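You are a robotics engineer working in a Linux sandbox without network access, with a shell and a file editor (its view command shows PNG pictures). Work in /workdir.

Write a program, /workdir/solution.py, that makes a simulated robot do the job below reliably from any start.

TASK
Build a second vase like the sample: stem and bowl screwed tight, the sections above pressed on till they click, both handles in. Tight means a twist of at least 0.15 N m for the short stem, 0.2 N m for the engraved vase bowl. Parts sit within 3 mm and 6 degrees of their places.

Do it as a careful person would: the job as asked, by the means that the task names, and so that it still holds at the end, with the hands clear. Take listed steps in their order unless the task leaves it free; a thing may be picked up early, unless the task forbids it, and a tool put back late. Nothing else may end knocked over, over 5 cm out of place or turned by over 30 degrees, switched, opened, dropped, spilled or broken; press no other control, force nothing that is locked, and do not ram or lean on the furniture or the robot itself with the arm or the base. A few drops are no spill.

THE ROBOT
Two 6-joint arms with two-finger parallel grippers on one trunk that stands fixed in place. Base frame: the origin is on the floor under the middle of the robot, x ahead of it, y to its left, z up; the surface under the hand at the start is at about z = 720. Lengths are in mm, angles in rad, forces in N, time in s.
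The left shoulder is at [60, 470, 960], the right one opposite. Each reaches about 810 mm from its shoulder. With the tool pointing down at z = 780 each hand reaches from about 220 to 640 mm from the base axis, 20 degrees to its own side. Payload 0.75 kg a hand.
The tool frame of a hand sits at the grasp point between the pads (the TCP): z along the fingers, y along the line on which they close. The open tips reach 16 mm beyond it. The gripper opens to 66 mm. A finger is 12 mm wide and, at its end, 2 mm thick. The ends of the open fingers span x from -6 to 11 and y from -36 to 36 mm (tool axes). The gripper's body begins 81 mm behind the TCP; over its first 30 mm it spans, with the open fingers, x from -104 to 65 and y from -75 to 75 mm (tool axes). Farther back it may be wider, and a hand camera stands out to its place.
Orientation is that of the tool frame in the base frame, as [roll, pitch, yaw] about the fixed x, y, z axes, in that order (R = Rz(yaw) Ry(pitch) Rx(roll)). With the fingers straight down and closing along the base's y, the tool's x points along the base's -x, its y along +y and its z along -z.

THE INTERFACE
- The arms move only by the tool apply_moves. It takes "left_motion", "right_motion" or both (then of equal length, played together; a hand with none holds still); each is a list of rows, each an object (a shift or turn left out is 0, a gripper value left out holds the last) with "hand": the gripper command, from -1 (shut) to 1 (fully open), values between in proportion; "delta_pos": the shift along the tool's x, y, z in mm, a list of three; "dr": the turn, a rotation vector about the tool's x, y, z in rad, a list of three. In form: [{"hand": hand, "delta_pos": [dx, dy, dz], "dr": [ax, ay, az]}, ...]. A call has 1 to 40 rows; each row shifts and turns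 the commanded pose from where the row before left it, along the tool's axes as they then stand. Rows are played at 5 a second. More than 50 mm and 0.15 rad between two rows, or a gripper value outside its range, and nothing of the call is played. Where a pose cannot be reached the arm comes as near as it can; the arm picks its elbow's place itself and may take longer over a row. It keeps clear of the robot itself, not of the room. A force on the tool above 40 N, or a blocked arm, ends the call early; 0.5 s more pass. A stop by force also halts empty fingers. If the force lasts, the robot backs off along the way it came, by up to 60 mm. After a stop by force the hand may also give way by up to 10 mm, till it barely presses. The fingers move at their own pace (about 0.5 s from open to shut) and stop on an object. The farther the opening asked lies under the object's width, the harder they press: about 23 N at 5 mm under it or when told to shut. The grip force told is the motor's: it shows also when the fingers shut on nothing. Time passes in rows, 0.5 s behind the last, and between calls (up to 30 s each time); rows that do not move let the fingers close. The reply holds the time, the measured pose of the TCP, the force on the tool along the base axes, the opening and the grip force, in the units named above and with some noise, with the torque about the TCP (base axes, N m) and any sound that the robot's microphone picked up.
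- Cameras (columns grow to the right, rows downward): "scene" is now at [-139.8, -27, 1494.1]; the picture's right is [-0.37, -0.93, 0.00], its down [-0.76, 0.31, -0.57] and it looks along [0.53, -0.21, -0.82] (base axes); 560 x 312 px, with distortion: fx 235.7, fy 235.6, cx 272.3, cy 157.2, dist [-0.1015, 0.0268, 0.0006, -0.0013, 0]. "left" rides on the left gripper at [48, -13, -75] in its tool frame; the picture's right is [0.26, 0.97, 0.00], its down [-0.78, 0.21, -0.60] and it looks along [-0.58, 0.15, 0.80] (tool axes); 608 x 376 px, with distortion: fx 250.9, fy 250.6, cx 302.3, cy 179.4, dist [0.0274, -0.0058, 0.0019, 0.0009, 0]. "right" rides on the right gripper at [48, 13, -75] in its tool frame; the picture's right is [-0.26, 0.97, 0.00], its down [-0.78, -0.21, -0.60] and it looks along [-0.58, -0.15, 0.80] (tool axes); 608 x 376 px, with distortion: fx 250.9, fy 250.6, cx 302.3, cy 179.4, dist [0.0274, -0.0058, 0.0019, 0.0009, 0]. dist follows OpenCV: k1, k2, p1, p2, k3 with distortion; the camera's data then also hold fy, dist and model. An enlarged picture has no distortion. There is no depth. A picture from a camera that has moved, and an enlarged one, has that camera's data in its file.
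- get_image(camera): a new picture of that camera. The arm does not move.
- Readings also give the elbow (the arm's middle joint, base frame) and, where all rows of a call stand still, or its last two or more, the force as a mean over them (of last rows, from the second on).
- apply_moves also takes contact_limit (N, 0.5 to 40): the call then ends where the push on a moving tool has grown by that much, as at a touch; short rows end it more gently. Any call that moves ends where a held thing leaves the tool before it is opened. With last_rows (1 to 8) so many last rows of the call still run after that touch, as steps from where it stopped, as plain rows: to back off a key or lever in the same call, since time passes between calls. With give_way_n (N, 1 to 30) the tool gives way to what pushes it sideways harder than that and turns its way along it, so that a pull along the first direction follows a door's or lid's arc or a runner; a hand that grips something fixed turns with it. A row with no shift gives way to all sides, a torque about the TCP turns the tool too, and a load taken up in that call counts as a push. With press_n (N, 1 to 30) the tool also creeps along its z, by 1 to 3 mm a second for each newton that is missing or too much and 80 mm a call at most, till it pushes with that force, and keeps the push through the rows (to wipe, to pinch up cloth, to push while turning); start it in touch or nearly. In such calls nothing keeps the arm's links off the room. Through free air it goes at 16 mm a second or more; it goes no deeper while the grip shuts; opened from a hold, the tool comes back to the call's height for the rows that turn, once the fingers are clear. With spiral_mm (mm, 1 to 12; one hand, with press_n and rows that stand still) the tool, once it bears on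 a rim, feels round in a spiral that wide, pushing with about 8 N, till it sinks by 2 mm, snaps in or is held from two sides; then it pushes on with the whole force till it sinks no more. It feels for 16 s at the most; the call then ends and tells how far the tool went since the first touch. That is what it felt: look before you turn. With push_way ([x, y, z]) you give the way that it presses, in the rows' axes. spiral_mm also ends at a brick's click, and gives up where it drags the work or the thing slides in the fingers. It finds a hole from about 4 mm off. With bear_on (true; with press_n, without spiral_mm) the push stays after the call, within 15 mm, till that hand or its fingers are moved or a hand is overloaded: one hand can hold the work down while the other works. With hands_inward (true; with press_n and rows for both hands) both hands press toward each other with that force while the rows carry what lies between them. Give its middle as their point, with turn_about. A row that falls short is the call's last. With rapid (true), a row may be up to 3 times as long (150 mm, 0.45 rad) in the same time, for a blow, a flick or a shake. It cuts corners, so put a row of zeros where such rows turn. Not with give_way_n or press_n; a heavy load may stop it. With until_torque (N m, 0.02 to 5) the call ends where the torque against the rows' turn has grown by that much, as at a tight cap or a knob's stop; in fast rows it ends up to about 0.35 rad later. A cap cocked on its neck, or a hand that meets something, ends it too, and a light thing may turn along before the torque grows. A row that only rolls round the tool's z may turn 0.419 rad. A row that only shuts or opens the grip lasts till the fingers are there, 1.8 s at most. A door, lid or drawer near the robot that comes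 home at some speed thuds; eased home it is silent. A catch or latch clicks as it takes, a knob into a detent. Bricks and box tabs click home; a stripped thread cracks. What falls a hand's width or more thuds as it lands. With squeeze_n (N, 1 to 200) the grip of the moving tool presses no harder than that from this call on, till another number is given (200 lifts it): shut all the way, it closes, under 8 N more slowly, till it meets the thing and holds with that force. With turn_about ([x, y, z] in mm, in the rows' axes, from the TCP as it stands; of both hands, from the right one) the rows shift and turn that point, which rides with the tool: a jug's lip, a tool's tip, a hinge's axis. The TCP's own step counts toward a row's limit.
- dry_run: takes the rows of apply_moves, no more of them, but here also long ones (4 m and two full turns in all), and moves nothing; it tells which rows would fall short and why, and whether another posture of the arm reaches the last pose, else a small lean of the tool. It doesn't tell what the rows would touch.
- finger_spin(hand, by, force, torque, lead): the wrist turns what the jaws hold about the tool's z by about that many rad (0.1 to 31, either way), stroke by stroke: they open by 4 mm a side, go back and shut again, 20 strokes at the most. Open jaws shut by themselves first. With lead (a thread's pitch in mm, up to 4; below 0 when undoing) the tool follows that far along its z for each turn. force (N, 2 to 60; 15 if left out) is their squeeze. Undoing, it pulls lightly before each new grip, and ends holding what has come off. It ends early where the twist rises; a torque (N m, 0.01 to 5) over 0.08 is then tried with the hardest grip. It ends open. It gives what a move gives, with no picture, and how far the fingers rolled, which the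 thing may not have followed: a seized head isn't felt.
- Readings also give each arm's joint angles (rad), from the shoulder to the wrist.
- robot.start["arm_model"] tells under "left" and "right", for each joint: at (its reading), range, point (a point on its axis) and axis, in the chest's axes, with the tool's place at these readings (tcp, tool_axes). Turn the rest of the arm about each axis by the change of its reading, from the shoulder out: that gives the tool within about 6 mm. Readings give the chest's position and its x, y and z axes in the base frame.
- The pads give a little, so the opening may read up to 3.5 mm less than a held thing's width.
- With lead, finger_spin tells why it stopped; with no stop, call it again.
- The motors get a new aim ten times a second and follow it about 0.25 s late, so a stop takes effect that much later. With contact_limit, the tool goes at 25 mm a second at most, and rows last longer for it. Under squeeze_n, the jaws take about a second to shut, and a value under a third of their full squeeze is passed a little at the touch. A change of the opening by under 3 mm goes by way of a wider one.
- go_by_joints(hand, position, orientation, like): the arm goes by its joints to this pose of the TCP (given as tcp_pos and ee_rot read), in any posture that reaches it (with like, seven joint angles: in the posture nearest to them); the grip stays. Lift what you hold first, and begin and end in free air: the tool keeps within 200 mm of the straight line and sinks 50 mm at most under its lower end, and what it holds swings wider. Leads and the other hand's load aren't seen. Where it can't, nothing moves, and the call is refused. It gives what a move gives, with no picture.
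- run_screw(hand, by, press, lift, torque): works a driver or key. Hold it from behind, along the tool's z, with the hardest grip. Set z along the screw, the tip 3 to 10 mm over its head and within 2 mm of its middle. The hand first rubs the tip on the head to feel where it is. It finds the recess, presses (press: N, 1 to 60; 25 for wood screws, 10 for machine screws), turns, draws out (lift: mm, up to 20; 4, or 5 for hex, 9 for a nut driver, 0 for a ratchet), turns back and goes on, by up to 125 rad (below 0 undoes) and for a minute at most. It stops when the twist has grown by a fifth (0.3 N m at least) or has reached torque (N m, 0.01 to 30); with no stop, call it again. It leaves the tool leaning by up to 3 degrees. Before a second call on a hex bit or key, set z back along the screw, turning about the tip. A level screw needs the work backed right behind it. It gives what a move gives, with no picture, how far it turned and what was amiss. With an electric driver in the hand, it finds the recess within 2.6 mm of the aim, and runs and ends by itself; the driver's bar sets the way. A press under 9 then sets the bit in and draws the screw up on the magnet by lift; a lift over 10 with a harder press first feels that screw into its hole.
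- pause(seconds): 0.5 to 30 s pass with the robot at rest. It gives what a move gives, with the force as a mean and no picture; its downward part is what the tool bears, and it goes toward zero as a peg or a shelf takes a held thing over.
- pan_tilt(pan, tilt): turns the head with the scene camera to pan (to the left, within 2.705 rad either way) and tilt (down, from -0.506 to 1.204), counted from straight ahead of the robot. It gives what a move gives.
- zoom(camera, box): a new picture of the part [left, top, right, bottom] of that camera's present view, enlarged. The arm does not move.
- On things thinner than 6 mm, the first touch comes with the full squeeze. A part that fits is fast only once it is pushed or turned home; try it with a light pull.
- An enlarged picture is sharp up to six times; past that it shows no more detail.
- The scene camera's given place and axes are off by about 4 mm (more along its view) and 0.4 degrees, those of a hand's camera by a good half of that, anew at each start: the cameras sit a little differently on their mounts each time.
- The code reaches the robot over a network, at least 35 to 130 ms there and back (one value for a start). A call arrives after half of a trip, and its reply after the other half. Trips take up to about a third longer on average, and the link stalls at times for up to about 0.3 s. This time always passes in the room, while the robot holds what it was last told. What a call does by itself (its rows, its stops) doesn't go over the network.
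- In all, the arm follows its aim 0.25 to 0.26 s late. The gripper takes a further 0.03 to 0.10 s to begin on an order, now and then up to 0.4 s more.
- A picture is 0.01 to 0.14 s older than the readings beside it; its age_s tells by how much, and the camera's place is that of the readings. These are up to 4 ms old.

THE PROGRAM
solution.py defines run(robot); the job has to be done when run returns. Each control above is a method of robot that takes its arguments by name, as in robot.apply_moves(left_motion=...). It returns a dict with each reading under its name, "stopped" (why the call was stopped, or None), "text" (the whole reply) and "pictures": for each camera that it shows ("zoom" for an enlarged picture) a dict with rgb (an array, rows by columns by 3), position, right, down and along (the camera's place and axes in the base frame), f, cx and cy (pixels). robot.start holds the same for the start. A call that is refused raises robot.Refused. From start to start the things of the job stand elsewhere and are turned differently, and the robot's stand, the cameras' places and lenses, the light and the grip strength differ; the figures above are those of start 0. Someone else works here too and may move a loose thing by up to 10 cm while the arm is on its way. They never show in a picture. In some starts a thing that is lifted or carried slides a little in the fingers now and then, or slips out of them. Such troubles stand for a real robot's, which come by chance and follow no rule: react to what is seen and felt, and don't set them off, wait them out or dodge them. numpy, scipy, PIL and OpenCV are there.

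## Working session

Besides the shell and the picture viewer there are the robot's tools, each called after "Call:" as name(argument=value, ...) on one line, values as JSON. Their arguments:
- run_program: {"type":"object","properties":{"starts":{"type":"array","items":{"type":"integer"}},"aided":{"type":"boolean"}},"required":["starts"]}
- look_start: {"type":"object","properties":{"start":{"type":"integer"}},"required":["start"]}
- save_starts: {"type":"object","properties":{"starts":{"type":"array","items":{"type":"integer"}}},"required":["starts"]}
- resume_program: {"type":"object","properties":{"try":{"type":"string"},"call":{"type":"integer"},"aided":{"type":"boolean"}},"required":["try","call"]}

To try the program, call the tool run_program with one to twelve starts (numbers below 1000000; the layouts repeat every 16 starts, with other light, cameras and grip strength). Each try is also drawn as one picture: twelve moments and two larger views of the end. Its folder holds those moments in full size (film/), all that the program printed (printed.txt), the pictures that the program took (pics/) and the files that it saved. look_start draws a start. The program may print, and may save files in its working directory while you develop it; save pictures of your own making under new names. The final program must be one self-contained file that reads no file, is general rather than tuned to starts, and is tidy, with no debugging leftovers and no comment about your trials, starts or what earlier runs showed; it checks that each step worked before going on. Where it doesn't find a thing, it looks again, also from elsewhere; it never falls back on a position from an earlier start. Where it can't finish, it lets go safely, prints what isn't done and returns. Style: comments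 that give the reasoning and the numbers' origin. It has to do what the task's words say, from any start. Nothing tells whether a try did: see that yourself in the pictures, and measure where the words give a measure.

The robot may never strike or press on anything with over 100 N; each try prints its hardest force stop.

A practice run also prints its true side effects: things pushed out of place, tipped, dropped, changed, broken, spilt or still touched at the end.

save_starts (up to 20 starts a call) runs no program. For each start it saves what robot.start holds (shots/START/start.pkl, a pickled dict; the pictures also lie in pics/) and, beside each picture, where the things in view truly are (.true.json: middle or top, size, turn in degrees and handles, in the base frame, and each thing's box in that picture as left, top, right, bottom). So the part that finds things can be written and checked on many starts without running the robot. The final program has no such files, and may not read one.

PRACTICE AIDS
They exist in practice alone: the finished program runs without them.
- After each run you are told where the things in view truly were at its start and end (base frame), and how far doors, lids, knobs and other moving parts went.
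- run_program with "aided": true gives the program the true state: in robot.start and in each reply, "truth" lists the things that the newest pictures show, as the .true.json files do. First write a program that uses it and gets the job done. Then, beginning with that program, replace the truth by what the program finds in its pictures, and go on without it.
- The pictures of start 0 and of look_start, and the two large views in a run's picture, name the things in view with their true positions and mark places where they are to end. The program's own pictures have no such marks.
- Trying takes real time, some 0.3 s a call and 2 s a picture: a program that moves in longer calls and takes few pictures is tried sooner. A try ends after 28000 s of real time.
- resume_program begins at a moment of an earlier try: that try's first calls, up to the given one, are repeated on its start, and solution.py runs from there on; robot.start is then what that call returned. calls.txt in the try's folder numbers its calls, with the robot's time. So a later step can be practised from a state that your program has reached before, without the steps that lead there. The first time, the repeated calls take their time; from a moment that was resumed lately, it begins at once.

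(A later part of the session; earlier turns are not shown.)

```bash
cd /workdir; cat src/e_arm.py
```

```text
# ---------------------------------------------------------------- arms

JOINTS = [0, 1, 3, 4, 5, 6]     # the third of the seven readings is no joint
OPEN = 66.0
FULL = 200      # the squeeze that stands for no limit
# A joint comes to rest at its command + SAG - PLAY after rising and at + SAG + PLAY after
# falling (rad; friction and gravity, measured with steps in free air). Every move refines both.
SAG = 0.001 * vec(0, 18, 9, -0.5, 0.5, 0)
PLAY = 0.001 * vec(5.5, 12.5, 7.5, 2.5, 2.5, 5.5)
SCATTER = 0.001 * vec(1.3, 1.5, 2.2, 2.5, 3.5, 3.0)     # of that rest, from move to move
STIFFNESS = 1000 * vec(43, 265, 227, 10, 37, 10.4)     # N mm per rad that a joint is held off its command
# Balls (centre in the tool frame, radius) that cover the hand: rail, housing, camera, wrist.
HAND_BALLS = np.array([(0, y, -106, 33) for y in (-52, -18, 18, 52)] + [
    (-78, 0, -108, 35), (-42, 0, -122, 25), (51, 0, -79, 25), (0, 0, -152, 35), (0, 0, -200, 42)], float)
# The same for one finger, with y counted outward from its pad.
FINGER_BALLS = np.array([(3.5, 1, 11, 7), (2, 4, -1, 10), (-6, 9, -14, 10), (8, 9, -14, 10), (-9, 13, -30, 13), (9, 13, -30, 13),
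                         (-9, 17, -54, 18), (17, 17, -52, 18)], float)
PAD, TIP = 3.5, 16.0            # the middle of the pads (tool x) and their tips (tool z)
SWEEP = vec(550, 550, 450, 200, 200, 110)       # how far each joint moves the hand, in mm per rad


class Trouble(Exception):
    """A step that went wrong."""


class Chain:
    """The kinematics of one arm, from the robot's own model."""

    def __init__(self, start, hand):
        model = start['arm_model'][hand]
        chest = frame(start['chest position'], Rotation.from_matrix(np.transpose(start['chest axes'])).as_matrix())
        self.at, self.range = np.array(model['at'])[JOINTS], np.array(model['range'])[JOINTS]
        self.points = apply(chest, np.array(model['point'])[JOINTS])
        self.axes = unit(np.array(model['axis'])[JOINTS] @ chest[:3, :3].T)
        self.tool = chest @ frame(model['tcp'], Rotation.from_matrix(np.transpose(model['tool_axes'])).as_matrix())
        self.shoulder = self.points[1]
        self.upper, self.fore = norm(self.points[2] - self.points[1]), norm(self.points[4] - self.points[2])
        self.wrist = norm(self.tool[:3, 3] - self.points[4])

    def links(self, q):
        """The tool's pose and each joint's point and axis, for one posture or a stack of them."""
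        q = np.asarray(q)
        turns = Rotation.from_rotvec(((q - self.at)[..., None] * self.axes).reshape(-1, 3)).as_matrix().reshape(*q.shape, 3, 3)
        R, t = np.broadcast_to(np.eye(3), q.shape[:-1] + (3, 3)), np.zeros(q.shape[:-1] + (3,))
        points, axes = np.empty(q.shape + (3,)), np.empty(q.shape + (3,))
        for i in range(6):
            points[..., i, :], axes[..., i, :] = R @ self.points[i] + t, R @ self.axes[i]
            R = R @ turns[..., i, :, :]
            t = points[..., i, :] - R @ self.points[i]
        T = np.zeros(q.shape[:-1] + (4, 4))
        T[..., :3, :3], T[..., :3, 3], T[..., 3, 3] = R, t, 1
        return T @ self.tool, points, axes

    def pose(self, q):
        return self.links(q)[0]

    def jacobian(self, q, point=None):
        T, points, axes = self.links(q)
        arms = (T[..., None, :3, 3] if point is None else point) - points
        return T, np.swapaxes(np.concatenate([np.cross(axes, arms), axes], -1), -1, -2)

    def solve(self, poses, guesses):
        """The postures for a stack of poses, by Newton's method; NaN where it fails."""
        q, scale = np.array(guesses, float), vec(1, 1, 1, 200, 200, 200)
        busy = np.flatnonzero(np.isfinite(q).all(1))
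        for _ in range(16):
            if len(busy) == 0:
                break
            now, J = self.jacobian(q[busy])
            error, J = difference(poses[busy], now) * scale, J * scale[:, None]
            step = np.linalg.solve(J.swapaxes(1, 2) @ J + 1e-3 * np.eye(6), J.swapaxes(1, 2) @ error[..., None])[..., 0]
            q[busy] += step * 0.5 / np.maximum(np.abs(step).max(1, keepdims=True), 0.5)
            busy = busy[np.abs(error).max(1) > 0.1]
        q[busy] = np.nan
        return q

    def guess(self, poses):
        """Elbow-up postures near a stack of poses; NaN beyond the arm's length."""
        wrist = poses[:, :3, 3] - self.wrist * poses[:, :3, 2] - self.shoulder
        stretch = np.linalg.norm(wrist, axis=1) / (self.upper + self.fore)
        half = np.arccos(np.minimum(stretch, 1))
        slope = np.arctan2(np.hypot(wrist[:, 0], wrist[:, 1]), wrist[:, 2])
        crank = 0.197       # the elbow sits 60 mm ahead of the 300 mm upper arm
        q = np.c_[heading(wrist), slope - half - crank, 2 * half + crank, np.zeros((len(poses), 3))]
        hand = self.axes[0][2] * vec(1, 0, 0, 1, 0, 1) + vec(0, 1, 1, 0, 1, 0)      # the left arm is the right one's mirror image
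        q[:, 3:] = Rotation.from_matrix(self.pose(q * hand)[:, :3, :3].swapaxes(1, 2) @ poses[:, :3, :3]).as_euler('ZYZ')
        return np.where(stretch[:, None] < 0.997, q * hand, np.nan)


def distance(balls, posts):
    """From each ball (centre, radius) to the nearest of the posts (x, y, radius, top); below 0 inside."""
    posts = np.reshape(posts, (-1, 4))
    side = np.hypot(balls[..., 0:1] - posts[:, 0], balls[..., 1:2] - posts[:, 1]) - posts[:, 2]
    above = balls[..., 2:3] - posts[:, 3]
    return np.where((side > 0) & (above > 0), np.hypot(side, above), np.maximum(side, above)).min(-1) - balls[..., 3]


def between_balls(first, second):
    """The least distance between two sets of balls, or between two stacks of sets."""
    first, second = first[..., :, None, :], second[..., None, :, :]
    return (np.linalg.norm(first[..., :3] - second[..., :3], axis=-1) - first[..., 3] - second[..., 3]).min((-1, -2))


def hand_balls(gap):
    return np.vstack([(FINGER_BALLS + [0, gap / 2, 0, 0]) * [1, side, 1, 1] for side in (1, -1)] + [HAND_BALLS])


def paced(path, step):
    """Postures along a path (its start left out) that are about `step` mm apart, and closer at both ends."""
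    run = np.r_[0, np.cumsum(np.abs(np.diff(path, axis=0)) @ SWEEP)]
    part = np.linspace(0, 1, int(0.7 * run[-1] / step) + 4)[1:]
    eased = run[-1] * (0.5 * part + 0.5 * np.sin(part * math.pi / 2) ** 2)
    return np.transpose([np.interp(eased, run, joint) for joint in np.transpose(path)])


class Arm:
    """One arm: its calibration, and moves that allow for its soft, sticky joints."""

    def __init__(self, cell, hand):
        self.cell, self.hand = cell, hand
        start = cell.robot.start
        self.chain = Chain(start, hand)
        self.offsets, self.base = np.zeros(6), np.zeros(3)      # true = read + offsets, then shifted by base
        self.sightings = []
        self.friction = np.c_[SAG, PLAY]
        self.doubt = np.array([np.diag([sag, 0.2 * play]) ** 2 for sag, play in zip(0.001 + 0.25 * np.abs(SAG), PLAY)])
        self.held, self.hold, self.width = None, None, 0.0      # the Thing in the fingers, its pose in the tool frame, the gap
        self.way = None                                         # in which the big joints last went while settling
        self.take(start)
        self.aim, self.command = self.q.copy(), self.chain.pose(self.q)
        self.mount = self.first_mount = inverse(self.command) @ View(start['pictures'][hand]).pose

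    def take(self, reply):
        def value(name):
            return reply[f'{self.hand}_{name}']
        read = frame(value('tcp_pos'), Rotation.from_euler('xyz', value('ee_rot')).as_matrix())
        # Joints are read in steps of 0.1 degree, the TCP to 0.1 mm: together they tell more than either.
        q = np.array(value('joint angles'))[JOINTS]
        T, J = self.chain.jacobian(q)
        weight = vec(0.15, 0.15, 0.15, 0.002, 0.002, 0.002) ** -2.0
        self.q = q + np.linalg.solve(J.T @ (J * weight[:, None]) + np.eye(6) / 0.0006 ** 2, J.T @ (weight * difference(read, T)))
        self.gap, self.shut, self.torque = value('finger_gap'), value('grasp_force') > 3, np.array(value('ft_torque'))
        if self.held is not None:
            self.held.pose = self.tool @ self.hold

    # -- where the tool truly is

    def tool_at(self, q):
        return frame(self.base) @ self.chain.pose(np.asarray(q) + self.offsets)

    @property
    def tool(self):
        return self.tool_at(self.q)

    def postures(self, poses, near=None, loosely=False):
        """The joint readings that put the tool truly at the poses; NaN if out of reach or near a singular posture.

        Plans keep a reserve, which the corrections on the spot (loosely) may use up.
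        """
        stack = frame(-self.base) @ np.reshape(poses, (-1, 4, 4))
        q = self.chain.solve(stack, self.chain.guess(stack) if near is None else [near + self.offsets] * len(stack)) - self.offsets
        reserve, sideways = (0.04, 3.1) if loosely else (0.14, 1.6)
        low = np.maximum(self.chain.range[:, 0], [-3.1, -3.1, 0.22 + reserve, -sideways, 0.16, -3.1]) + reserve
        high = np.minimum(self.chain.range[:, 1], [3.1, 3.1, 2.7, sideways, 3.1, 3.1]) - reserve
        return np.where(((q > low) & (q < high)).all(1, keepdims=True), q, np.nan).reshape(*np.shape(poses)[:-2], 6)

    def reach(self, poses, near=None):
        """The postures for poses that the arm is about to take."""
        q = self.postures(poses, near, loosely=True)
        if np.isnan(q).any():
            raise Trouble(f'the {self.hand} arm cannot reach its place')
        return q

    def learn(self):
        """Fits joint offsets, base and mount to the sightings: (posture, the hand camera's true pose, its covariance)."""
        prior = np.diag(vec(0.02, 0.02, 0.03, 0.06, 0.06, 0.08, 6, 6, 4, 0.5, 0.5, 0.4, 0.003, 0.003, 0.003) ** -2.0)
        x = np.r_[self.offsets, self.base, difference(self.mount, self.first_mount)]
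        for _ in range(4):
            normal, right = prior.copy(), -prior @ x
            for q, seen, cov in self.sightings:
                tool = self.chain.pose(q + x[:6])
                expected = tool @ twist(x[9:], self.first_mount[:3, 3]) @ self.first_mount
                J = np.c_[self.chain.jacobian(q + x[:6], expected[:3, 3])[1], np.eye(6)[:, :3], np.kron(np.eye(2), tool[:3, :3])]
                error = difference(seen, shifted(expected, x[6:9]))
                weight = np.linalg.inv(2 * cov + spread(0.7, 0.002))
                weight /= max(1.0, error @ weight @ error / 20) if len(self.sightings) > 2 else 1.0
                normal += J.T @ weight @ J
                right += J.T @ weight @ error
            x = x + np.linalg.solve(normal, right)
        self.offsets, self.base = x[:6], x[6:9]
        self.mount = twist(x[9:], self.first_mount[:3, 3]) @ self.first_mount

    # -- keeping clear

    def cover(self, gap=None):
        """Balls in the tool frame that cover the fingers, the hand and what it holds."""
        load = [] if self.held is None else [placed(shape.balls, self.hold @ place) for shape, place in self.held.pieces]
        return np.vstack([hand_balls(self.gap if gap is None else gap), *load])

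    def balls(self, q, gap=None):
        """The same in the base frame (..., n, centre and radius), with those of the forearm."""
        T, points, _ = self.chain.links(np.asarray(q) + self.offsets)
        part = vec(0.2, 0.36, 0.55, 0.78, 1.0)[:, None]
        centres = points[..., 4:5, :] * (1 - part) + points[..., 2:3, :] * part
        forearm = np.concatenate([centres, np.broadcast_to(vec(52, 50, 35, 35, 50)[:, None], centres.shape[:-1] + (1,))], -1)
        return np.concatenate([placed(self.cover(gap), T), forearm], -2) + [*self.base, 0]

    def room(self, q, posts, gap=None, low=False):
        """The least distance to the posts and to the cell's floor; if `low`, only the hand's body keeps off the table."""
        balls = self.balls(q, gap)
        bottoms, first = balls[..., 2] - balls[..., 3], 2 * len(FINGER_BALLS)
        height = bottoms[..., first:first + len(HAND_BALLS)] - TABLE - 6 if low else bottoms - self.cell.floor
        return np.minimum(distance(balls, posts).min(-1), height.min(-1))

    def apart(self, q, others):
        """The least distance to the other arm in its postures, less 15 mm for the doubt in both."""
        return between_balls(self.balls(q), self.other.balls(others, OPEN).reshape(-1, 4)) - 15

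    def clearance(self, q, posts):
        return np.minimum(self.room(q, posts), self.apart(q, self.other.q))

    @property
    def other(self):
        return self.cell.arms['left' if self.hand == 'right' else 'right']

    def between(self, a, b, step=12.0):
        """Postures from a (left out) to b, straight in the joints and about `step` mm apart."""
        sweep = np.abs(b - a) @ SWEEP
        count = int(0.7 * sweep / step) + 1
        return a + (b - a) * (np.arange(1, count + 1) / count)[:, None]

    def route(self, goal, posts):
        """Postures that lead to the goal, well clear of everything; None if there is no way."""
        ends = self.clearance(np.array([self.q, goal]), posts)

        def free(a, b, margin):
            path = self.between(a, b, 20.0)
            # Near its two ends a route may be as close to things as those ends are.
            away = [np.abs(path - end) @ SWEEP for end in (self.q, goal)]
            need = np.minimum(margin, np.minimum(ends[0] - 2 + 0.12 * away[0], ends[1] - 2 + 0.12 * away[1]))
            return (self.clearance(path, posts) > need).all()

        random = np.random.default_rng(0)
        for margin in (35.0, 22.0):
            if free(self.q, goal, margin):
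                return [goal]
            vias = []
            for _ in range(260):
                # Vias lie round the direct way, mostly raised or drawn in toward the shoulder.
                via = self.q + (goal - self.q) * np.clip(random.uniform(-0.3, 1.3) + random.normal(0, 0.3, 6), 0, 1)
                via += random.uniform(0, 1) * (vec(0, -0.5, 0.3, 0, 0.1, 0) + random.normal(0, 1, 6) * vec(0.2, 0.3, 0.4, 0, 0.3, 0.3))
                if (via > self.chain.range[:, 0] + 0.1).all() and (via < self.chain.range[:, 1] - 0.1).all() \
                        and via[4] > 0.3 and 0.4 < via[2] < 2.6 and self.tool_at(via)[2, 2] < -0.6:
                    vias.append(via)
            vias.sort(key=lambda v: norm(v - self.q) + norm(v - goal))
            first, last = [], []
            for via in vias:
                if self.clearance(via, posts) < margin:
                    continue
                leaves, arrives = free(self.q, via, margin), free(via, goal, margin)
                if leaves and arrives:
                    return [via, goal]
                if leaves or arrives:
                    (first if leaves else last).append(via)
            for a, b in sorted(((a, b) for a in first[:14] for b in last[:14]), key=lambda pair: norm(pair[0] - pair[1])):
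                if free(a, b, margin):
                    return [a, b, goal]
        return None

    def skim(self, goal, posts):
        """Postures that carry the load to the goal low over the table, as one carries what may slip; None if there are none."""
        poses = self.tool_at(np.vstack([self.q, self.between(self.q, goal, 8.0)]))      # they give the hand's turn
        (start, end), posts = poses[[0, -1], :3, 3], np.array(posts)
        part, ends = np.linspace(0, 1, len(poses))[:, None], distance(self.balls([self.q, goal]), posts).min(-1)
        choices = []
        for bulge in (0, 40, -40, 80, -80):
            line = start + (end - start) * part + bulge * unit(np.cross(UP, end - start)) * np.sin(math.pi * part)
            if bulge and not self.cell.among_kit(line[len(line) // 2]):
                continue
            poses[:, :3, 3] = line
            balls, run = placed(self.cover(), poses), np.r_[0, np.cumsum(np.linalg.norm(np.diff(line[:, :2], axis=0), axis=1))]
            margin = np.clip(np.minimum(ends[0] + 0.3 * run, ends[1] + 0.3 * (run[-1] - run)) - 1, 2, 16)
            # Each ball passes over the posts that it comes near, and keeps off the table as it does at the ends.
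            side = np.maximum(np.hypot(balls[..., 0:1] - posts[:, 0], balls[..., 1:2] - posts[:, 1]) - posts[:, 2], 0)
            over = (balls[..., 3:] + margin[:, None, None]) ** 2 - side ** 2
            needed = np.where(over > 0, posts[:, 3] + np.sqrt(np.abs(over)), 0).max(-1)
            needed = np.maximum(needed, np.minimum(balls[[0, -1], :, 2].min(0), TABLE + 40 + balls[0, :, 3]))
            heights = line[:, 2] + (needed - balls[..., 2]).max(1)
            heights[[0, -1]] = np.maximum(heights[[0, -1]], line[[0, -1], 2])
            poses[:, 2, 3] = (heights - 1.5 * np.abs(run[:, None] - run)).max(1)        # no steeper than 3 in 2
            path = np.vstack([self.q, self.postures(poses, loosely=True), goal])
            steps = np.abs(np.diff(path, axis=0))
            if (steps[:, 3:] < 0.5).all() and (distance(self.balls(path[1:-1]), posts).min(-1) > margin - 2).all() \
                    and self.apart(path, self.other.q).min() > min(self.apart([self.q, goal], self.other.q).min() - 5, 15):
                choices.append((steps @ SWEEP @ (self.tool_at(path[1:])[:, 2, 3] - TABLE), path))
        return min(choices, key=lambda choice: choice[0])[1] if choices else None

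    # -- moving

    def play(self, poses, opening=None, **options):
        """Plays commanded poses as rows. The robot rounds rows to 0.1 mm and 0.01 degree, so they are rounded here."""
        rows = []
        for k, T in enumerate(poses):
            D = inverse(self.command) @ T
            shift, turn = D[:3, 3].round(1), np.radians(np.degrees(rotvec(D[:3, :3])).round(2))
            self.command = self.command @ frame(shift, rot(turn))
            rows.append({'delta_pos': shift.tolist(), 'dr': turn.tolist()})
            if (len(poses) - 1 - k) % 4 == 0:
                aim = self.chain.solve(self.command[None], [self.aim])[0]
                self.aim = np.where(np.isnan(aim), self.aim, aim)
        if opening is not None:
            rows[0]['hand'] = float(np.clip(2 * opening / OPEN - 1, -1, 1))
        for i in range(0, len(rows), 40):
            reply = self.cell.call('apply_moves', **{self.hand + '_motion': rows[i:i + 40]}, **options)
            lost = self.held is not None and (self.gap < 0.6 * self.width or 'left the tool' in reply['text'])
            if lost:
                self.cell.miss(self.held)
                self.held = None
            if reply['stopped'] or 'short by' in reply['text']:
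                self.resync()
                raise Trouble(f"the {self.hand} arm stopped: {reply['stopped'] or 'out of reach'}")
            if lost:
                raise Trouble(f'the {self.hand} hand lost its load')

    def shift(self, by, step=2.0):
        """Shifts the tool without turning the command: such rows scatter by 0.3 mm, rows that turn by 1 mm."""
        joints = np.linalg.solve(self.chain.jacobian(self.q + self.offsets)[1], np.r_[by, 0, 0, 0])
        by, count = self.chain.jacobian(self.q)[1][:3] @ joints, int(norm(by) / step) + 1
        self.play([shifted(self.command, by * k / count) for k in range(1, count + 1)])

    def send(self, aims, **options):
        """Plays commanded postures, split where a row would be too long."""
        poses, self.way = [self.command], None
        for before, aim in zip([self.aim] + list(aims), aims):
            D = inverse(poses[-1]) @ self.chain.pose(aim)
            count = int(max(norm(D[:3, 3]) / 42, norm(rotvec(D[:3, :3])) / 0.135)) + 1
            poses += list(self.chain.pose(before + (aim - before) * (np.arange(1, count + 1) / count)[:, None]))
        self.play(poses[1:], **options)

    def follow(self, path, **options):
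        """Takes the joints along a path of readings; each command leads its joint by the friction."""
        path = np.vstack([self.q, path])
        sag, play = self.friction.T
        slack, aims, run = np.clip(self.q - self.aim, sag - play, sag + play), [], np.zeros(6)
        for before, q in zip(path, path[1:]):
            way = np.sign(q - before) * (np.abs(q - before) > 1e-4)
            run = np.where(way * run < 0, 0, run) + way * np.abs(q - before)
            wanted = np.where(way != 0, sag - way * play, slack)
            if np.abs(wanted - slack).max() > 0.008:    # take up the play first, so that all joints start together
                aims.append(before - wanted)
            slack = wanted
            aims.append(q - slack)
        self.send(aims + aims[-1:], **options)
        self.note_friction(run, norm((path[-1] - path[0])[1:3]))

    def note_friction(self, run, distance):
        """A Kalman step for sag and play of each joint that has just run one way."""
        self.doubt[:, 0, 0] += (0.6 * SAG * distance) ** 2 + 0.0004 ** 2
        for joint in np.flatnonzero(np.abs(run) > 0.005):
            row, doubt = vec(1, -np.sign(run[joint])), self.doubt[joint]
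            gain = doubt @ row / (row @ doubt @ row + SCATTER[joint] ** 2)
            surprise = self.q[joint] - self.aim[joint] - row @ self.friction[joint]
            self.friction[joint] += gain * np.clip(surprise, -0.012, 0.012)
            self.doubt[joint] -= np.outer(gain, row @ doubt)

    def resync(self):
        """Sets the command anew where the arm stands: no reading tells it after a call that ended early."""
        T = self.chain.pose(self.q - self.friction[:, 0])
        position, angles = T[:3, 3].round(1), Rotation.from_matrix(T[:3, :3]).as_euler('xyz').round(3)
        self.command = frame(position, Rotation.from_euler('xyz', angles).as_matrix())
        self.aim, self.way = self.q - self.friction[:, 0], None
        with contextlib.suppress(self.cell.robot.Refused):
            self.cell.call('go_by_joints', hand=self.hand, position=position.tolist(), orientation=angles.tolist(),
                           like=np.insert(self.q, 2, 0).tolist())

    def travel(self, goal, posts, **options):
        """Goes round the posts to a posture. False if there is no way."""
        loaded = self.held is not None
        path = self.skim(goal, posts) if loaded and not self.cell.missing else None
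        if path is not None:
            self.follow(paced(path, 18), **options)
            return True
        if loaded and self.room(self.q, posts) < 0:
            self.rise(30)
        route = self.route(goal, posts)
        if route is not None:
            self.follow(np.vstack([paced(leg, 22 if loaded else 34) for leg in zip([self.q] + route, route)]), **options)
        return route is not None

    def glide(self, T, step=8.0, **options):
        """Goes straight to the pose T, by about `step` mm a row."""
        start = self.tool
        way = difference(T, start)
        count = int(max(norm(way[:3]), 150 * norm(way[3:])) / step) + 1
        self.follow(self.reach([twist(way * k / count, start[:3, 3]) @ start for k in range(1, count + 1)], self.q), **options)

    def rise(self, by, step=8.0):
        self.glide(shifted(self.tool, UP * by), step)

    def back_off(self, by=55):
        self.glide(self.tool @ frame([0, 0, -by]))

    def settle(self, T, point=(0, 0, 0), within=0.6):
        """Brings a point of the tool (tool frame) over its place at the pose T, ready to go on straight down.

        The joints come in slowly from the side on which they will go on, so that no play is left to take up.
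        Returns how far beside its place the point is.
        """
        q, goal = self.reach(T, self.q), apply(T, point)
        J = self.chain.jacobian(q + self.offsets)[1]
        joints = np.linalg.inv(J)[:3, :3]       # of the three big joints, per mm of shift
        way = np.sign(joints @ -UP) * [0, 1, 1] + [1, 0, 0]
        for size in (1.0, 1.5, 2.1, 2.1, None):     # a longer run-up leaves more room to steer
            if self.way is not None and self.creep(goal, point, within, joints) or size is None:
                return norm((goal - apply(self.tool, point))[:2])
            lead = way * vec(0.005, 0.007 * size, 0.014 * size)
            lead -= joints @ UP * max(5 * size + np.linalg.solve(joints, lead)[2], 0)       # it ends 5 mm high at least
            lead = np.r_[lead, np.linalg.solve(J[3:, 3:], -J[3:, :3] @ lead)]
            self.follow([q - (1 + k / 5 / size) * lead for k in range(5, -1, -1)])
            self.way = way.copy()

    def creep(self, goal, point, within, joints):
        """Takes the point to the goal in small steps, give or take 2 mm of height. False if the arm has to back up.

        Each step slips by about 0.5 mm more or less than told. Shoulder and elbow only go on the way they came,
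        which costs height; the first joint may turn back through its play.
        """
        for _ in range(10):
            error = goal - apply(self.tool, point)
            if error[2] > 1.2:
                return False
            if norm(error[:2]) < within and error[2] > -2.5:
                return True
            part = 0.8 if norm(error) < 4 else 0.55
            aside = part * error * [1, 1, 0]
            sink = max(*(-(joints @ aside) / (joints @ -UP))[1:], -part * error[2] - 1.2 * (part == 0.8))
            if sink + error[2] > 1.2 or norm(aside) > 6:
                return False
            turn = (joints @ aside)[0]
            if turn * self.way[0] < -0.0005:
                self.way[0] *= -1
                aside += np.linalg.solve(joints, vec(self.way[0] * 1.7 * self.friction[0, 1], 0, 0))
            self.shift(aside - UP * sink, 1.0)
        return False

    def lower(self, by, stride, steer=0.0):
        """Shifts straight down from a settled pose, `stride` mm to a call, and checks that nothing is in the way.

        steer: the slope with which it may make up for a sideways drift.
        """
        start, told = self.tool[:3, 3], 0.0
        rest = self.chain.jacobian(self.q)[1][:3, 0] * (self.q - self.aim)[0]      # unstrained, the first joint won't slip on
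        for _ in range(int(by / stride) + 4):
            gone = start - self.tool[:3, 3]
            step, aside = min(stride, 0.9 * (by - gone[2])), 0.8 * gone * [1, 1, 0]
            if step < 0.55:
                return
            self.shift(unit(aside) * min(norm(aside), steer * step) - UP * step + rest * (told == 0), max(stride / 4, 1.0))
            told += step
            sunk = start[2] - self.tool[2, 3]       # it lags by up to 3 mm in free air; each mm more takes about 2 N
            if told - sunk > 3.5 + 0.08 * told:
                if by - sunk > 2:
                    raise Trouble(f'something is in the way of the {self.hand} hand')
                return

    def touch_down(self):
        """Shifts down till the hand lags 3 mm behind, which takes about 6 N: its load stands."""
        start = self.tool[2, 3]
        for k in range(1, 8):
            self.shift(-UP * 2.5)
            if 2.5 * k - (start - self.tool[2, 3]) > 3:
                return
        raise Trouble(f'the {self.hand} hand does not meet the table')

    def close_on(self, thing, width, squeeze=FULL):
        """Shuts the fingers on a thing and checks that they stopped at its width."""
        self.play([self.command] * (4 if squeeze == FULL else 9), 0, squeeze_n=squeeze)
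        if not 0.6 * width < self.gap < width + 4.5:
            raise Trouble(f'the fingers stopped at {self.gap:.0f} mm instead of {width:.0f}')
        self.held, self.width = thing, self.gap
        self.carry(thing.pose)

    def carry(self, pose):
        """Notes the pose at which the load is now."""
        self.held.pose, self.hold = pose, inverse(self.tool) @ pose

    @property
    def askew(self):
        """Whether the load is held so far from its top that it cannot be stood on the table."""
        return self.hold[2, 2] > -0.45

    def let_go(self, opening):
        self.held = None
        self.play([self.command] * 4, min(opening, OPEN))

    def press(self, force, rows=2):
        """Presses down with what the hand holds, by commanding the soft joints beyond where they stand.

        Friction swallows about 5 N of the force.
        """
        J = self.chain.jacobian(self.q + self.offsets, self.held.place - self.base)[1]
        aim = self.q - self.friction[:, 0] - J[2] * force / STIFFNESS
        self.send([self.aim + (aim - self.aim) * min(k / rows, 1) for k in range(1, rows + 2)])

    def roll(self, angle):
        count = int(abs(angle) / 0.4) + 1
        self.play([self.command @ frame(R=rot([0, 0, angle * k / count])) for k in range(1, count + 1)])

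    def orbit(self, angle, sink=0.0):
        """Turns the hand about the line between the middles of its pads, while it sinks by so many mm."""
        count = int(abs(angle) / 0.14) + 1
        self.play([shifted(self.command @ twist(vec(0, 0, 0, 0, 0, angle * k / count), vec(PAD, 0, 0)), -UP * sink * k / count)
                   for k in range(1, count + 1)])
```

```bash
cd /workdir; cat src/f_cell.py
```

```text
# ---------------------------------------------------------------- the cell

WALL = 1e5      # a post this wide is a straight wall


class Cell:
    """The robot with its cameras, and what is known of the things on the table."""

    def __init__(self, robot):
        self.robot, self.arms, self.heard = robot, {}, ''
        self.lenses = {name: View(picture) for name, picture in robot.start['pictures'].items()}
        self.greys = {}                 # the table's colour in each camera
        self.head_error = np.eye(4)     # takes the head camera's told pose to its true one
        self.things = {}                # name: Thing. The new vase is the foot with more and more pieces.
        self.missing = dict(KIT)        # name: pieces, of what has yet to be found
        self.outline = None             # the convex hull of the kit, once it has been surveyed
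        self.vacated = []               # posts of parts that have been taken away: there is table
        self.random = np.random.default_rng(0)
        self.whim = 0.0                 # chance added to costs after a failure, so that another way is tried
        for hand in ('left', 'right'):
            self.arms[hand] = Arm(self, hand)
        self.left, self.right = self.arms.values()

    def call(self, name, **options):
        reply = getattr(self.robot, name)(**options)
        if 'left_tcp_pos' in reply:
            for arm in self.arms.values():
                arm.take(reply)
        self.heard += ''.join(line for line in reply['text'].splitlines() if 'heard' in line)
        return reply

    def look(self, camera, at=None, span=30.0):
        """A picture; with `at`, enlarged so that it reaches about `span` mm above and below that point."""
        lens, arm = self.lenses[camera], self.arms.get(camera)
        if arm is not None:
            lens.pose = arm.tool @ arm.mount
        if at is None:
            picture = self.call('get_image', camera=camera)['pictures'][camera]
        else:
            half = np.clip(span * lens.scale(at) / lens.size[1], 1 / 12, 1 / 2) * lens.size
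            middle = np.clip(lens.project(at), half, lens.size - half)
            corners = [int(round(v)) for v in (*(middle - half), *(middle + half))]
            picture = self.call('zoom', camera=camera, box=corners)['pictures']['zoom']
        if camera not in self.greys:    # each camera's first picture shows mostly table at its top
            self.greys[camera] = np.median(np.float32(picture['rgb'])[:120].reshape(-1, 3), axis=0)
        view = View(picture, None, self.greys[camera])
        view.pose = lens.pose = self.head_error @ view.pose if arm is None else lens.pose
        if arm is not None:
            view.fingers = [Body(fingers(arm.gap), inverse(arm.mount))]
        return view

    # -- what stands where

    def standing(self, *but):
        return [thing for name, thing in self.things.items()
                if name not in but and all(thing is not arm.held for arm in self.arms.values())]

    def scenery(self, *but):
        return [body for thing in self.standing(*but) for body in thing.bodies(drawn=False)]

    def posts(self, *but):
        """What the arms keep clear of: the things, the robot's plate, and the unknown tools behind the kit."""
        back = max((thing.place[0] for thing in self.things.values()), default=WALL) + 170
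        return [(PLATE_EDGE - WALL, 0, WALL, PLATE_TOP), (back + WALL, 0, WALL, TABLE + 150)] + [
            post for thing in self.standing(*but) for post in thing.posts()]

    @property
    def floor(self):
        """Hands stay above low clutter, and above anything that has not been found."""
        return TABLE + max([30] + [place[2, 3] + shape.height for pieces in self.missing.values() for shape, place in pieces])

    @property
    def complete(self):
        return set(self.missing) <= {'sign'}

    def among_kit(self, P):
        return (self.outline.equations @ [*P[:2], 1] < 0).all()

    def searched(self, P):
        """Whether a place is in reach, and not farther behind the kit than a thing is moved or rolls."""
        back = WALL if self.outline is None else self.outline.max_bound[0] + 110
        return PLATE_EDGE < P[0] < back and min(norm((P - arm.chain.shoulder)[:2]) for arm in self.arms.values()) < 780

    def miss(self, thing):
        """Notes that a thing has to be found again."""
        for name in [name for name, other in self.things.items() if other is thing]:
            self.missing[name] = self.things.pop(name).pieces

    # -- going places

    def nearer(self, P):
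        return min(self.arms.values(), key=lambda arm: norm(P - arm.chain.shoulder))

    def park(self, arm):
        """Takes the arm up and to its own side, out of the head's view of the table."""
        side = np.sign(arm.chain.shoulder[1])
        q = arm.reach(facing([280, 500 * side, 1080], 0.13 * side, 0.1))
        return np.abs(q - arm.q).max() < 0.05 or arm.travel(q, self.posts())

    def go(self, arm, T, then=(), **options):
        """Takes the tool to the pose T. The other arm gives way if it stands there or at the poses that follow."""
        postures = arm.reach([T, *then])
        busy = postures if arm.held is None else np.vstack([postures, arm.between(arm.q, postures[0])])     # loads make no detours
        if arm.apart(busy, arm.other.q).min() < 10 or not arm.travel(postures[0], self.posts(), **options):
            if not (self.park(arm.other) and arm.travel(postures[0], self.posts(), **options)):
                raise Trouble(f'the {arm.hand} arm finds no way')

    def visit(self, arm, targets, turn=None, lean=None):
        """Takes the hand to where its camera sees the most of some points on the table. False if there is no such place."""
        choices, posts, plate = [], self.posts(), [Body(PLATE, np.eye(4))]
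        for _ in range(90):
            P = self.random.choice(targets) + self.random.normal(0, 90, 3)
            P[2] = self.floor + self.random.uniform(100, 190)
            T = facing(P, heading(P - arm.chain.shoulder), self.random.uniform(-0.2, 0.7) if lean is None else lean,
                       self.random.uniform(-2.5, 2.5) if turn is None else turn)
            q = arm.postures(T)
            if q[2] < 2.4 and arm.clearance(q, posts) > 45:
                eye = apply(T, arm.mount[:3, 3])
                seen = (unit(targets - eye) @ T[:3, :3] @ unit(vec(-0.4, 0, 0.9)) > 0.92) & ~hidden(targets, eye, plate)
                choices.append((np.sum(seen / np.linalg.norm(targets - eye, axis=1)), q))
        choices.sort(key=lambda choice: -choice[0])
        return any(worth > 0 and arm.travel(q, posts, opening=OPEN) for worth, q in choices[:3])

    def watch(self, arm, P, busy):
        """Puts the arm's camera where it sees P from the side, clear of the other arm's postures `busy`."""
        posts, scenery = self.posts(), self.scenery('foot') + [Body(PLATE, np.eye(4))]
        ray = unit(vec(-0.42, 0.1 * np.sign(arm.chain.shoulder[1]), 0.9))     # passes between the open fingers
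        points = P + np.array([(x, y, z) for x, y in ((15, 0), (-15, 0), (0, 15), (0, -15)) for z in (-15, 0, 15)])

        def cost(q):
            if np.isnan(q[0]) or arm.room(q, posts, OPEN) < 15 or arm.apart(q, busy) < 25:
                return math.inf
            T = arm.tool_at(q)
            eye = apply(T, arm.mount[:3, 3])
            askew = norm(swing(P - eye, T[:3, :3] @ ray))
            return norm(P - eye) / 100 + 2 * abs(unit(eye - P)[2] - 0.15) + 4 * hidden(points, eye, scenery).mean() + 15 * askew ** 2

        choices = []
        for aside, slope, far in itertools.product((0, -0.2, 0.2, -0.4, 0.4), (0.15, 0.3, 0.45, 0.6), (240, 270, 300, 340, 390)):
            T = facing([0, 0, 0], heading(P - arm.chain.shoulder) + aside, math.pi / 2 - slope - 0.44)
            q = arm.postures(shifted(T, P - apply(T, arm.mount[:3, 3] + far * ray)))
            choices.append((cost(q) + 0.5 * abs(aside), q))
        choices.sort(key=lambda choice: choice[0])
        if choices[0][0] < math.inf and cost(arm.q) < choices[0][0] + 0.5:
            return True
        return any(price < math.inf and arm.apart(q, arm.other.q) > 10 and arm.travel(q, posts, opening=OPEN)
                   for price, q in choices[:6])

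    # -- finding things

    def overview(self):
        """Enlarged pictures from the head, of all the table that the arms can reach."""
        for arm in self.arms.values():
            self.park(arm)
        return [self.look('scene', vec(x, y, TABLE + 20), 150) for y in (380, 60, -260) for x in (330, 560)]

    def seek(self, views):
        """Looks for the missing things in some views."""
        for name, thing in search(views, self.missing, self.standing(), self.searched, self.outline is not None).items():
            self.things[name] = thing
            del self.missing[name]

    def confirm(self, name, views):
        """Fits a thing anew in the view that shows it best. If it is not there, it is missing from now on."""
        thing, others = self.things[name], self.scenery(name)
        if not thing.fallen:
            thing.stand(TABLE)
        view = best_view(views, thing, others)
        slide_onto(view, thing, others, 9)
        if pin_down(view, thing, others) < 0.5 * enough(thing):
            self.miss(thing)
        return name in self.things

    def tour(self, views):
        """Looks for what is missing with the hands' cameras, first where the given views could not see."""
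        points = np.array([(x, y, TABLE + 10) for x in range(200, 760, 40) for y in range(-480, 680, 40)], float)
        points = points[[self.searched(P) for P in points]]
        seen = np.any([view.shows(points) & ~hidden(points, view.eye, self.scenery() + view.screens) for view in views], axis=0)
        middle = np.mean([thing.place for thing in self.things.values()] or points, axis=0)
        points = points[np.argsort(np.linalg.norm(points - middle, axis=1) - 400 * ~seen)]
        for _ in range(16):
            arm = self.nearer(points[0])
            near = np.linalg.norm(points - points[0], axis=1) < 70
            self.park(arm.other)
            if self.visit(arm, points[near]):
                view = self.look(arm.hand)
                self.seek([view])
                if self.complete:
                    return
                near = view.shows(points, 40) & (view.depth(points) < 330) & ~hidden(points, view.eye, self.scenery() + view.screens)
            points = points[1:][~near[1:]]
            if len(points) == 0:
                break
        raise Trouble('cannot find: ' + ', '.join(self.missing))

    def examine(self, name):
        """Finds a part anew from close by, where it shows whether it stands or how it lies."""
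        thing = self.things[name]
        arm = self.nearer(thing.middle)
        self.park(arm.other)
        if self.visit(arm, thing.middle[None]):
            self.miss(thing)
            self.seek([self.look(arm.hand, thing.middle, 75)])

    def review(self):
        """Checks from the head that everything stands where it is thought to, and finds what doesn't."""
        views = self.overview()
        for name, thing in list(self.things.items()):
            others = self.scenery(name)
            if thing.fallen:
                self.miss(thing)
            elif exposure(best_view(views, thing, others), thing, others)[1] > 0.8:
                self.confirm(name, views)
        for find in (self.seek, self.tour):
            lost = [name for name in self.missing if PARTS.get(name) in RESTS]
            find(views)
            for name in lost:
                if name in self.things:
                    self.examine(name)
            if self.complete:
                return
        raise Trouble('cannot find: ' + ', '.join(self.missing))

    def survey(self):
        """Finds everything, and where the hands and their cameras truly are."""
        for arm in self.arms.values():
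            arm.resync()
        self.call('pan_tilt', pan=0.05, tilt=0.9)
        self.lenses['scene'] = View(self.call('get_image', camera='scene')['pictures']['scene'])
        views = self.overview()
        self.seek(views)
        if len(self.things) < 4:
            raise Trouble('the head does not see the kit')
        views += self.calibrate(views)
        self.seek(views)
        if not self.complete:
            self.tour(views)
        self.outline = ConvexHull([thing.place[:2] for thing in self.things.values()])

    # -- calibration

    def find_mount(self, arm, view):
        """The camera's place on the hand, from where it sees the open fingers."""
        view.pose, view.fingers = arm.first_mount, []
        # Here the world is the tool frame; the plate of the base frame lies far outside the picture.
        fit([(view, Mover(view.eye, 2.5, 0.003))], [Body(fingers(arm.gap), np.eye(4))], (5, 4, 3, 2, 1.5, 1, 0.7))
        arm.mount = arm.first_mount = view.pose
        view.pose, view.fingers = arm.tool @ arm.mount, [Body(fingers(arm.gap), inverse(arm.mount))]

    def resect(self, view, reaches):
        """Fits a camera's pose to the things. Returns its covariance, or None if too few edges agree."""
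        camera = Mover(view.eye, 10, 0.05)
        counts = fit([(view, camera)], [body for thing in self.standing() for body in thing.bodies()], reaches)
        return camera.cov if share(counts) > 0.4 and counts[:, 1].sum() > 80 else None

    def sight(self, arm, view):
        """Finds the hand camera's true pose in a view; the readings may be off by several degrees."""
        bodies, expected, best = [body for thing in self.standing() for body in thing.bodies()], view.pose, (-1, None)
        for roll in np.radians(np.arange(-8, 9, 2) if not arm.sightings else (-2, 0, 2)):
            view.pose = expected @ frame(R=rot([0, 0, roll]))
            shift, score = best_shift(view, bodies, bodies, 39 if len(arm.sightings) < 3 else 19)
            if score > best[0]:
                best = score, view.pose @ frame(R=rot([shift[1] / 280, -shift[0] / 280, 0]))
        view.pose = best[1]
        return self.resect(view, (10, 7, 5, 3, 2, 1.5))

    def calibrate(self, overview):
        """Sights the things from postures that differ in every joint, then fits things and cameras together."""
        places, shots = np.array([thing.place + 10 * UP for thing in self.standing('sign')]), []
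        for arm in self.arms.values():
            for k, (turn, lean) in enumerate(((0, 0.1), (1.2, 0.0), (-1.2, 0.3), (0, 0.5), (0.6, -0.1), (-0.6, 0.1)) * 2):
                if len(arm.sightings) < 6 and self.visit(arm, places, turn, lean):
                    view = self.look(arm.hand)
                    if not arm.sightings:
                        self.find_mount(arm, view)
                    cov = self.sight(arm, view)
                    if cov is not None:
                        shots.append((arm, arm.q, view))
                        arm.sightings.append((arm.q, view.pose, cov))
                        arm.learn()
            if len(arm.sightings) < 3:
                raise Trouble(f'the {arm.hand} camera does not recognise the kit')
            self.park(arm)
        head = Mover(overview[0].eye, 6, 0.01)
        movers = {thing: Mover(thing.middle, (8, 8, 0.01), (0, 0, 0.1)) for thing in self.standing()}
        fit([(view, head) for view in overview] + [(view, Mover(view.eye, 10, 0.05)) for _, _, view in shots],
            [body for thing, mover in movers.items() for body in thing.bodies(mover)], (3, 2, 1.2))
        # So far the head alone has told where the robot stands among the things; the arms' readings are as good.
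        back = frame(-0.6 * (self.left.base + self.right.base) / 2 * [1, 1, 0])
        self.head_error = back @ head.motion
        for thing, mover in movers.items():
            thing.pose = back @ mover.motion @ thing.pose
        for view in overview + [view for _, _, view in shots]:
            view.pose = back @ view.pose
        for arm in self.arms.values():
            refitted = [(q, view, self.resect(view, (1.2,))) for whose, q, view in shots if whose is arm]
            arm.sightings = [(q, view.pose, cov) for q, view, cov in refitted if cov is not None]
            arm.learn()
        return [view for _, _, view in shots]
```

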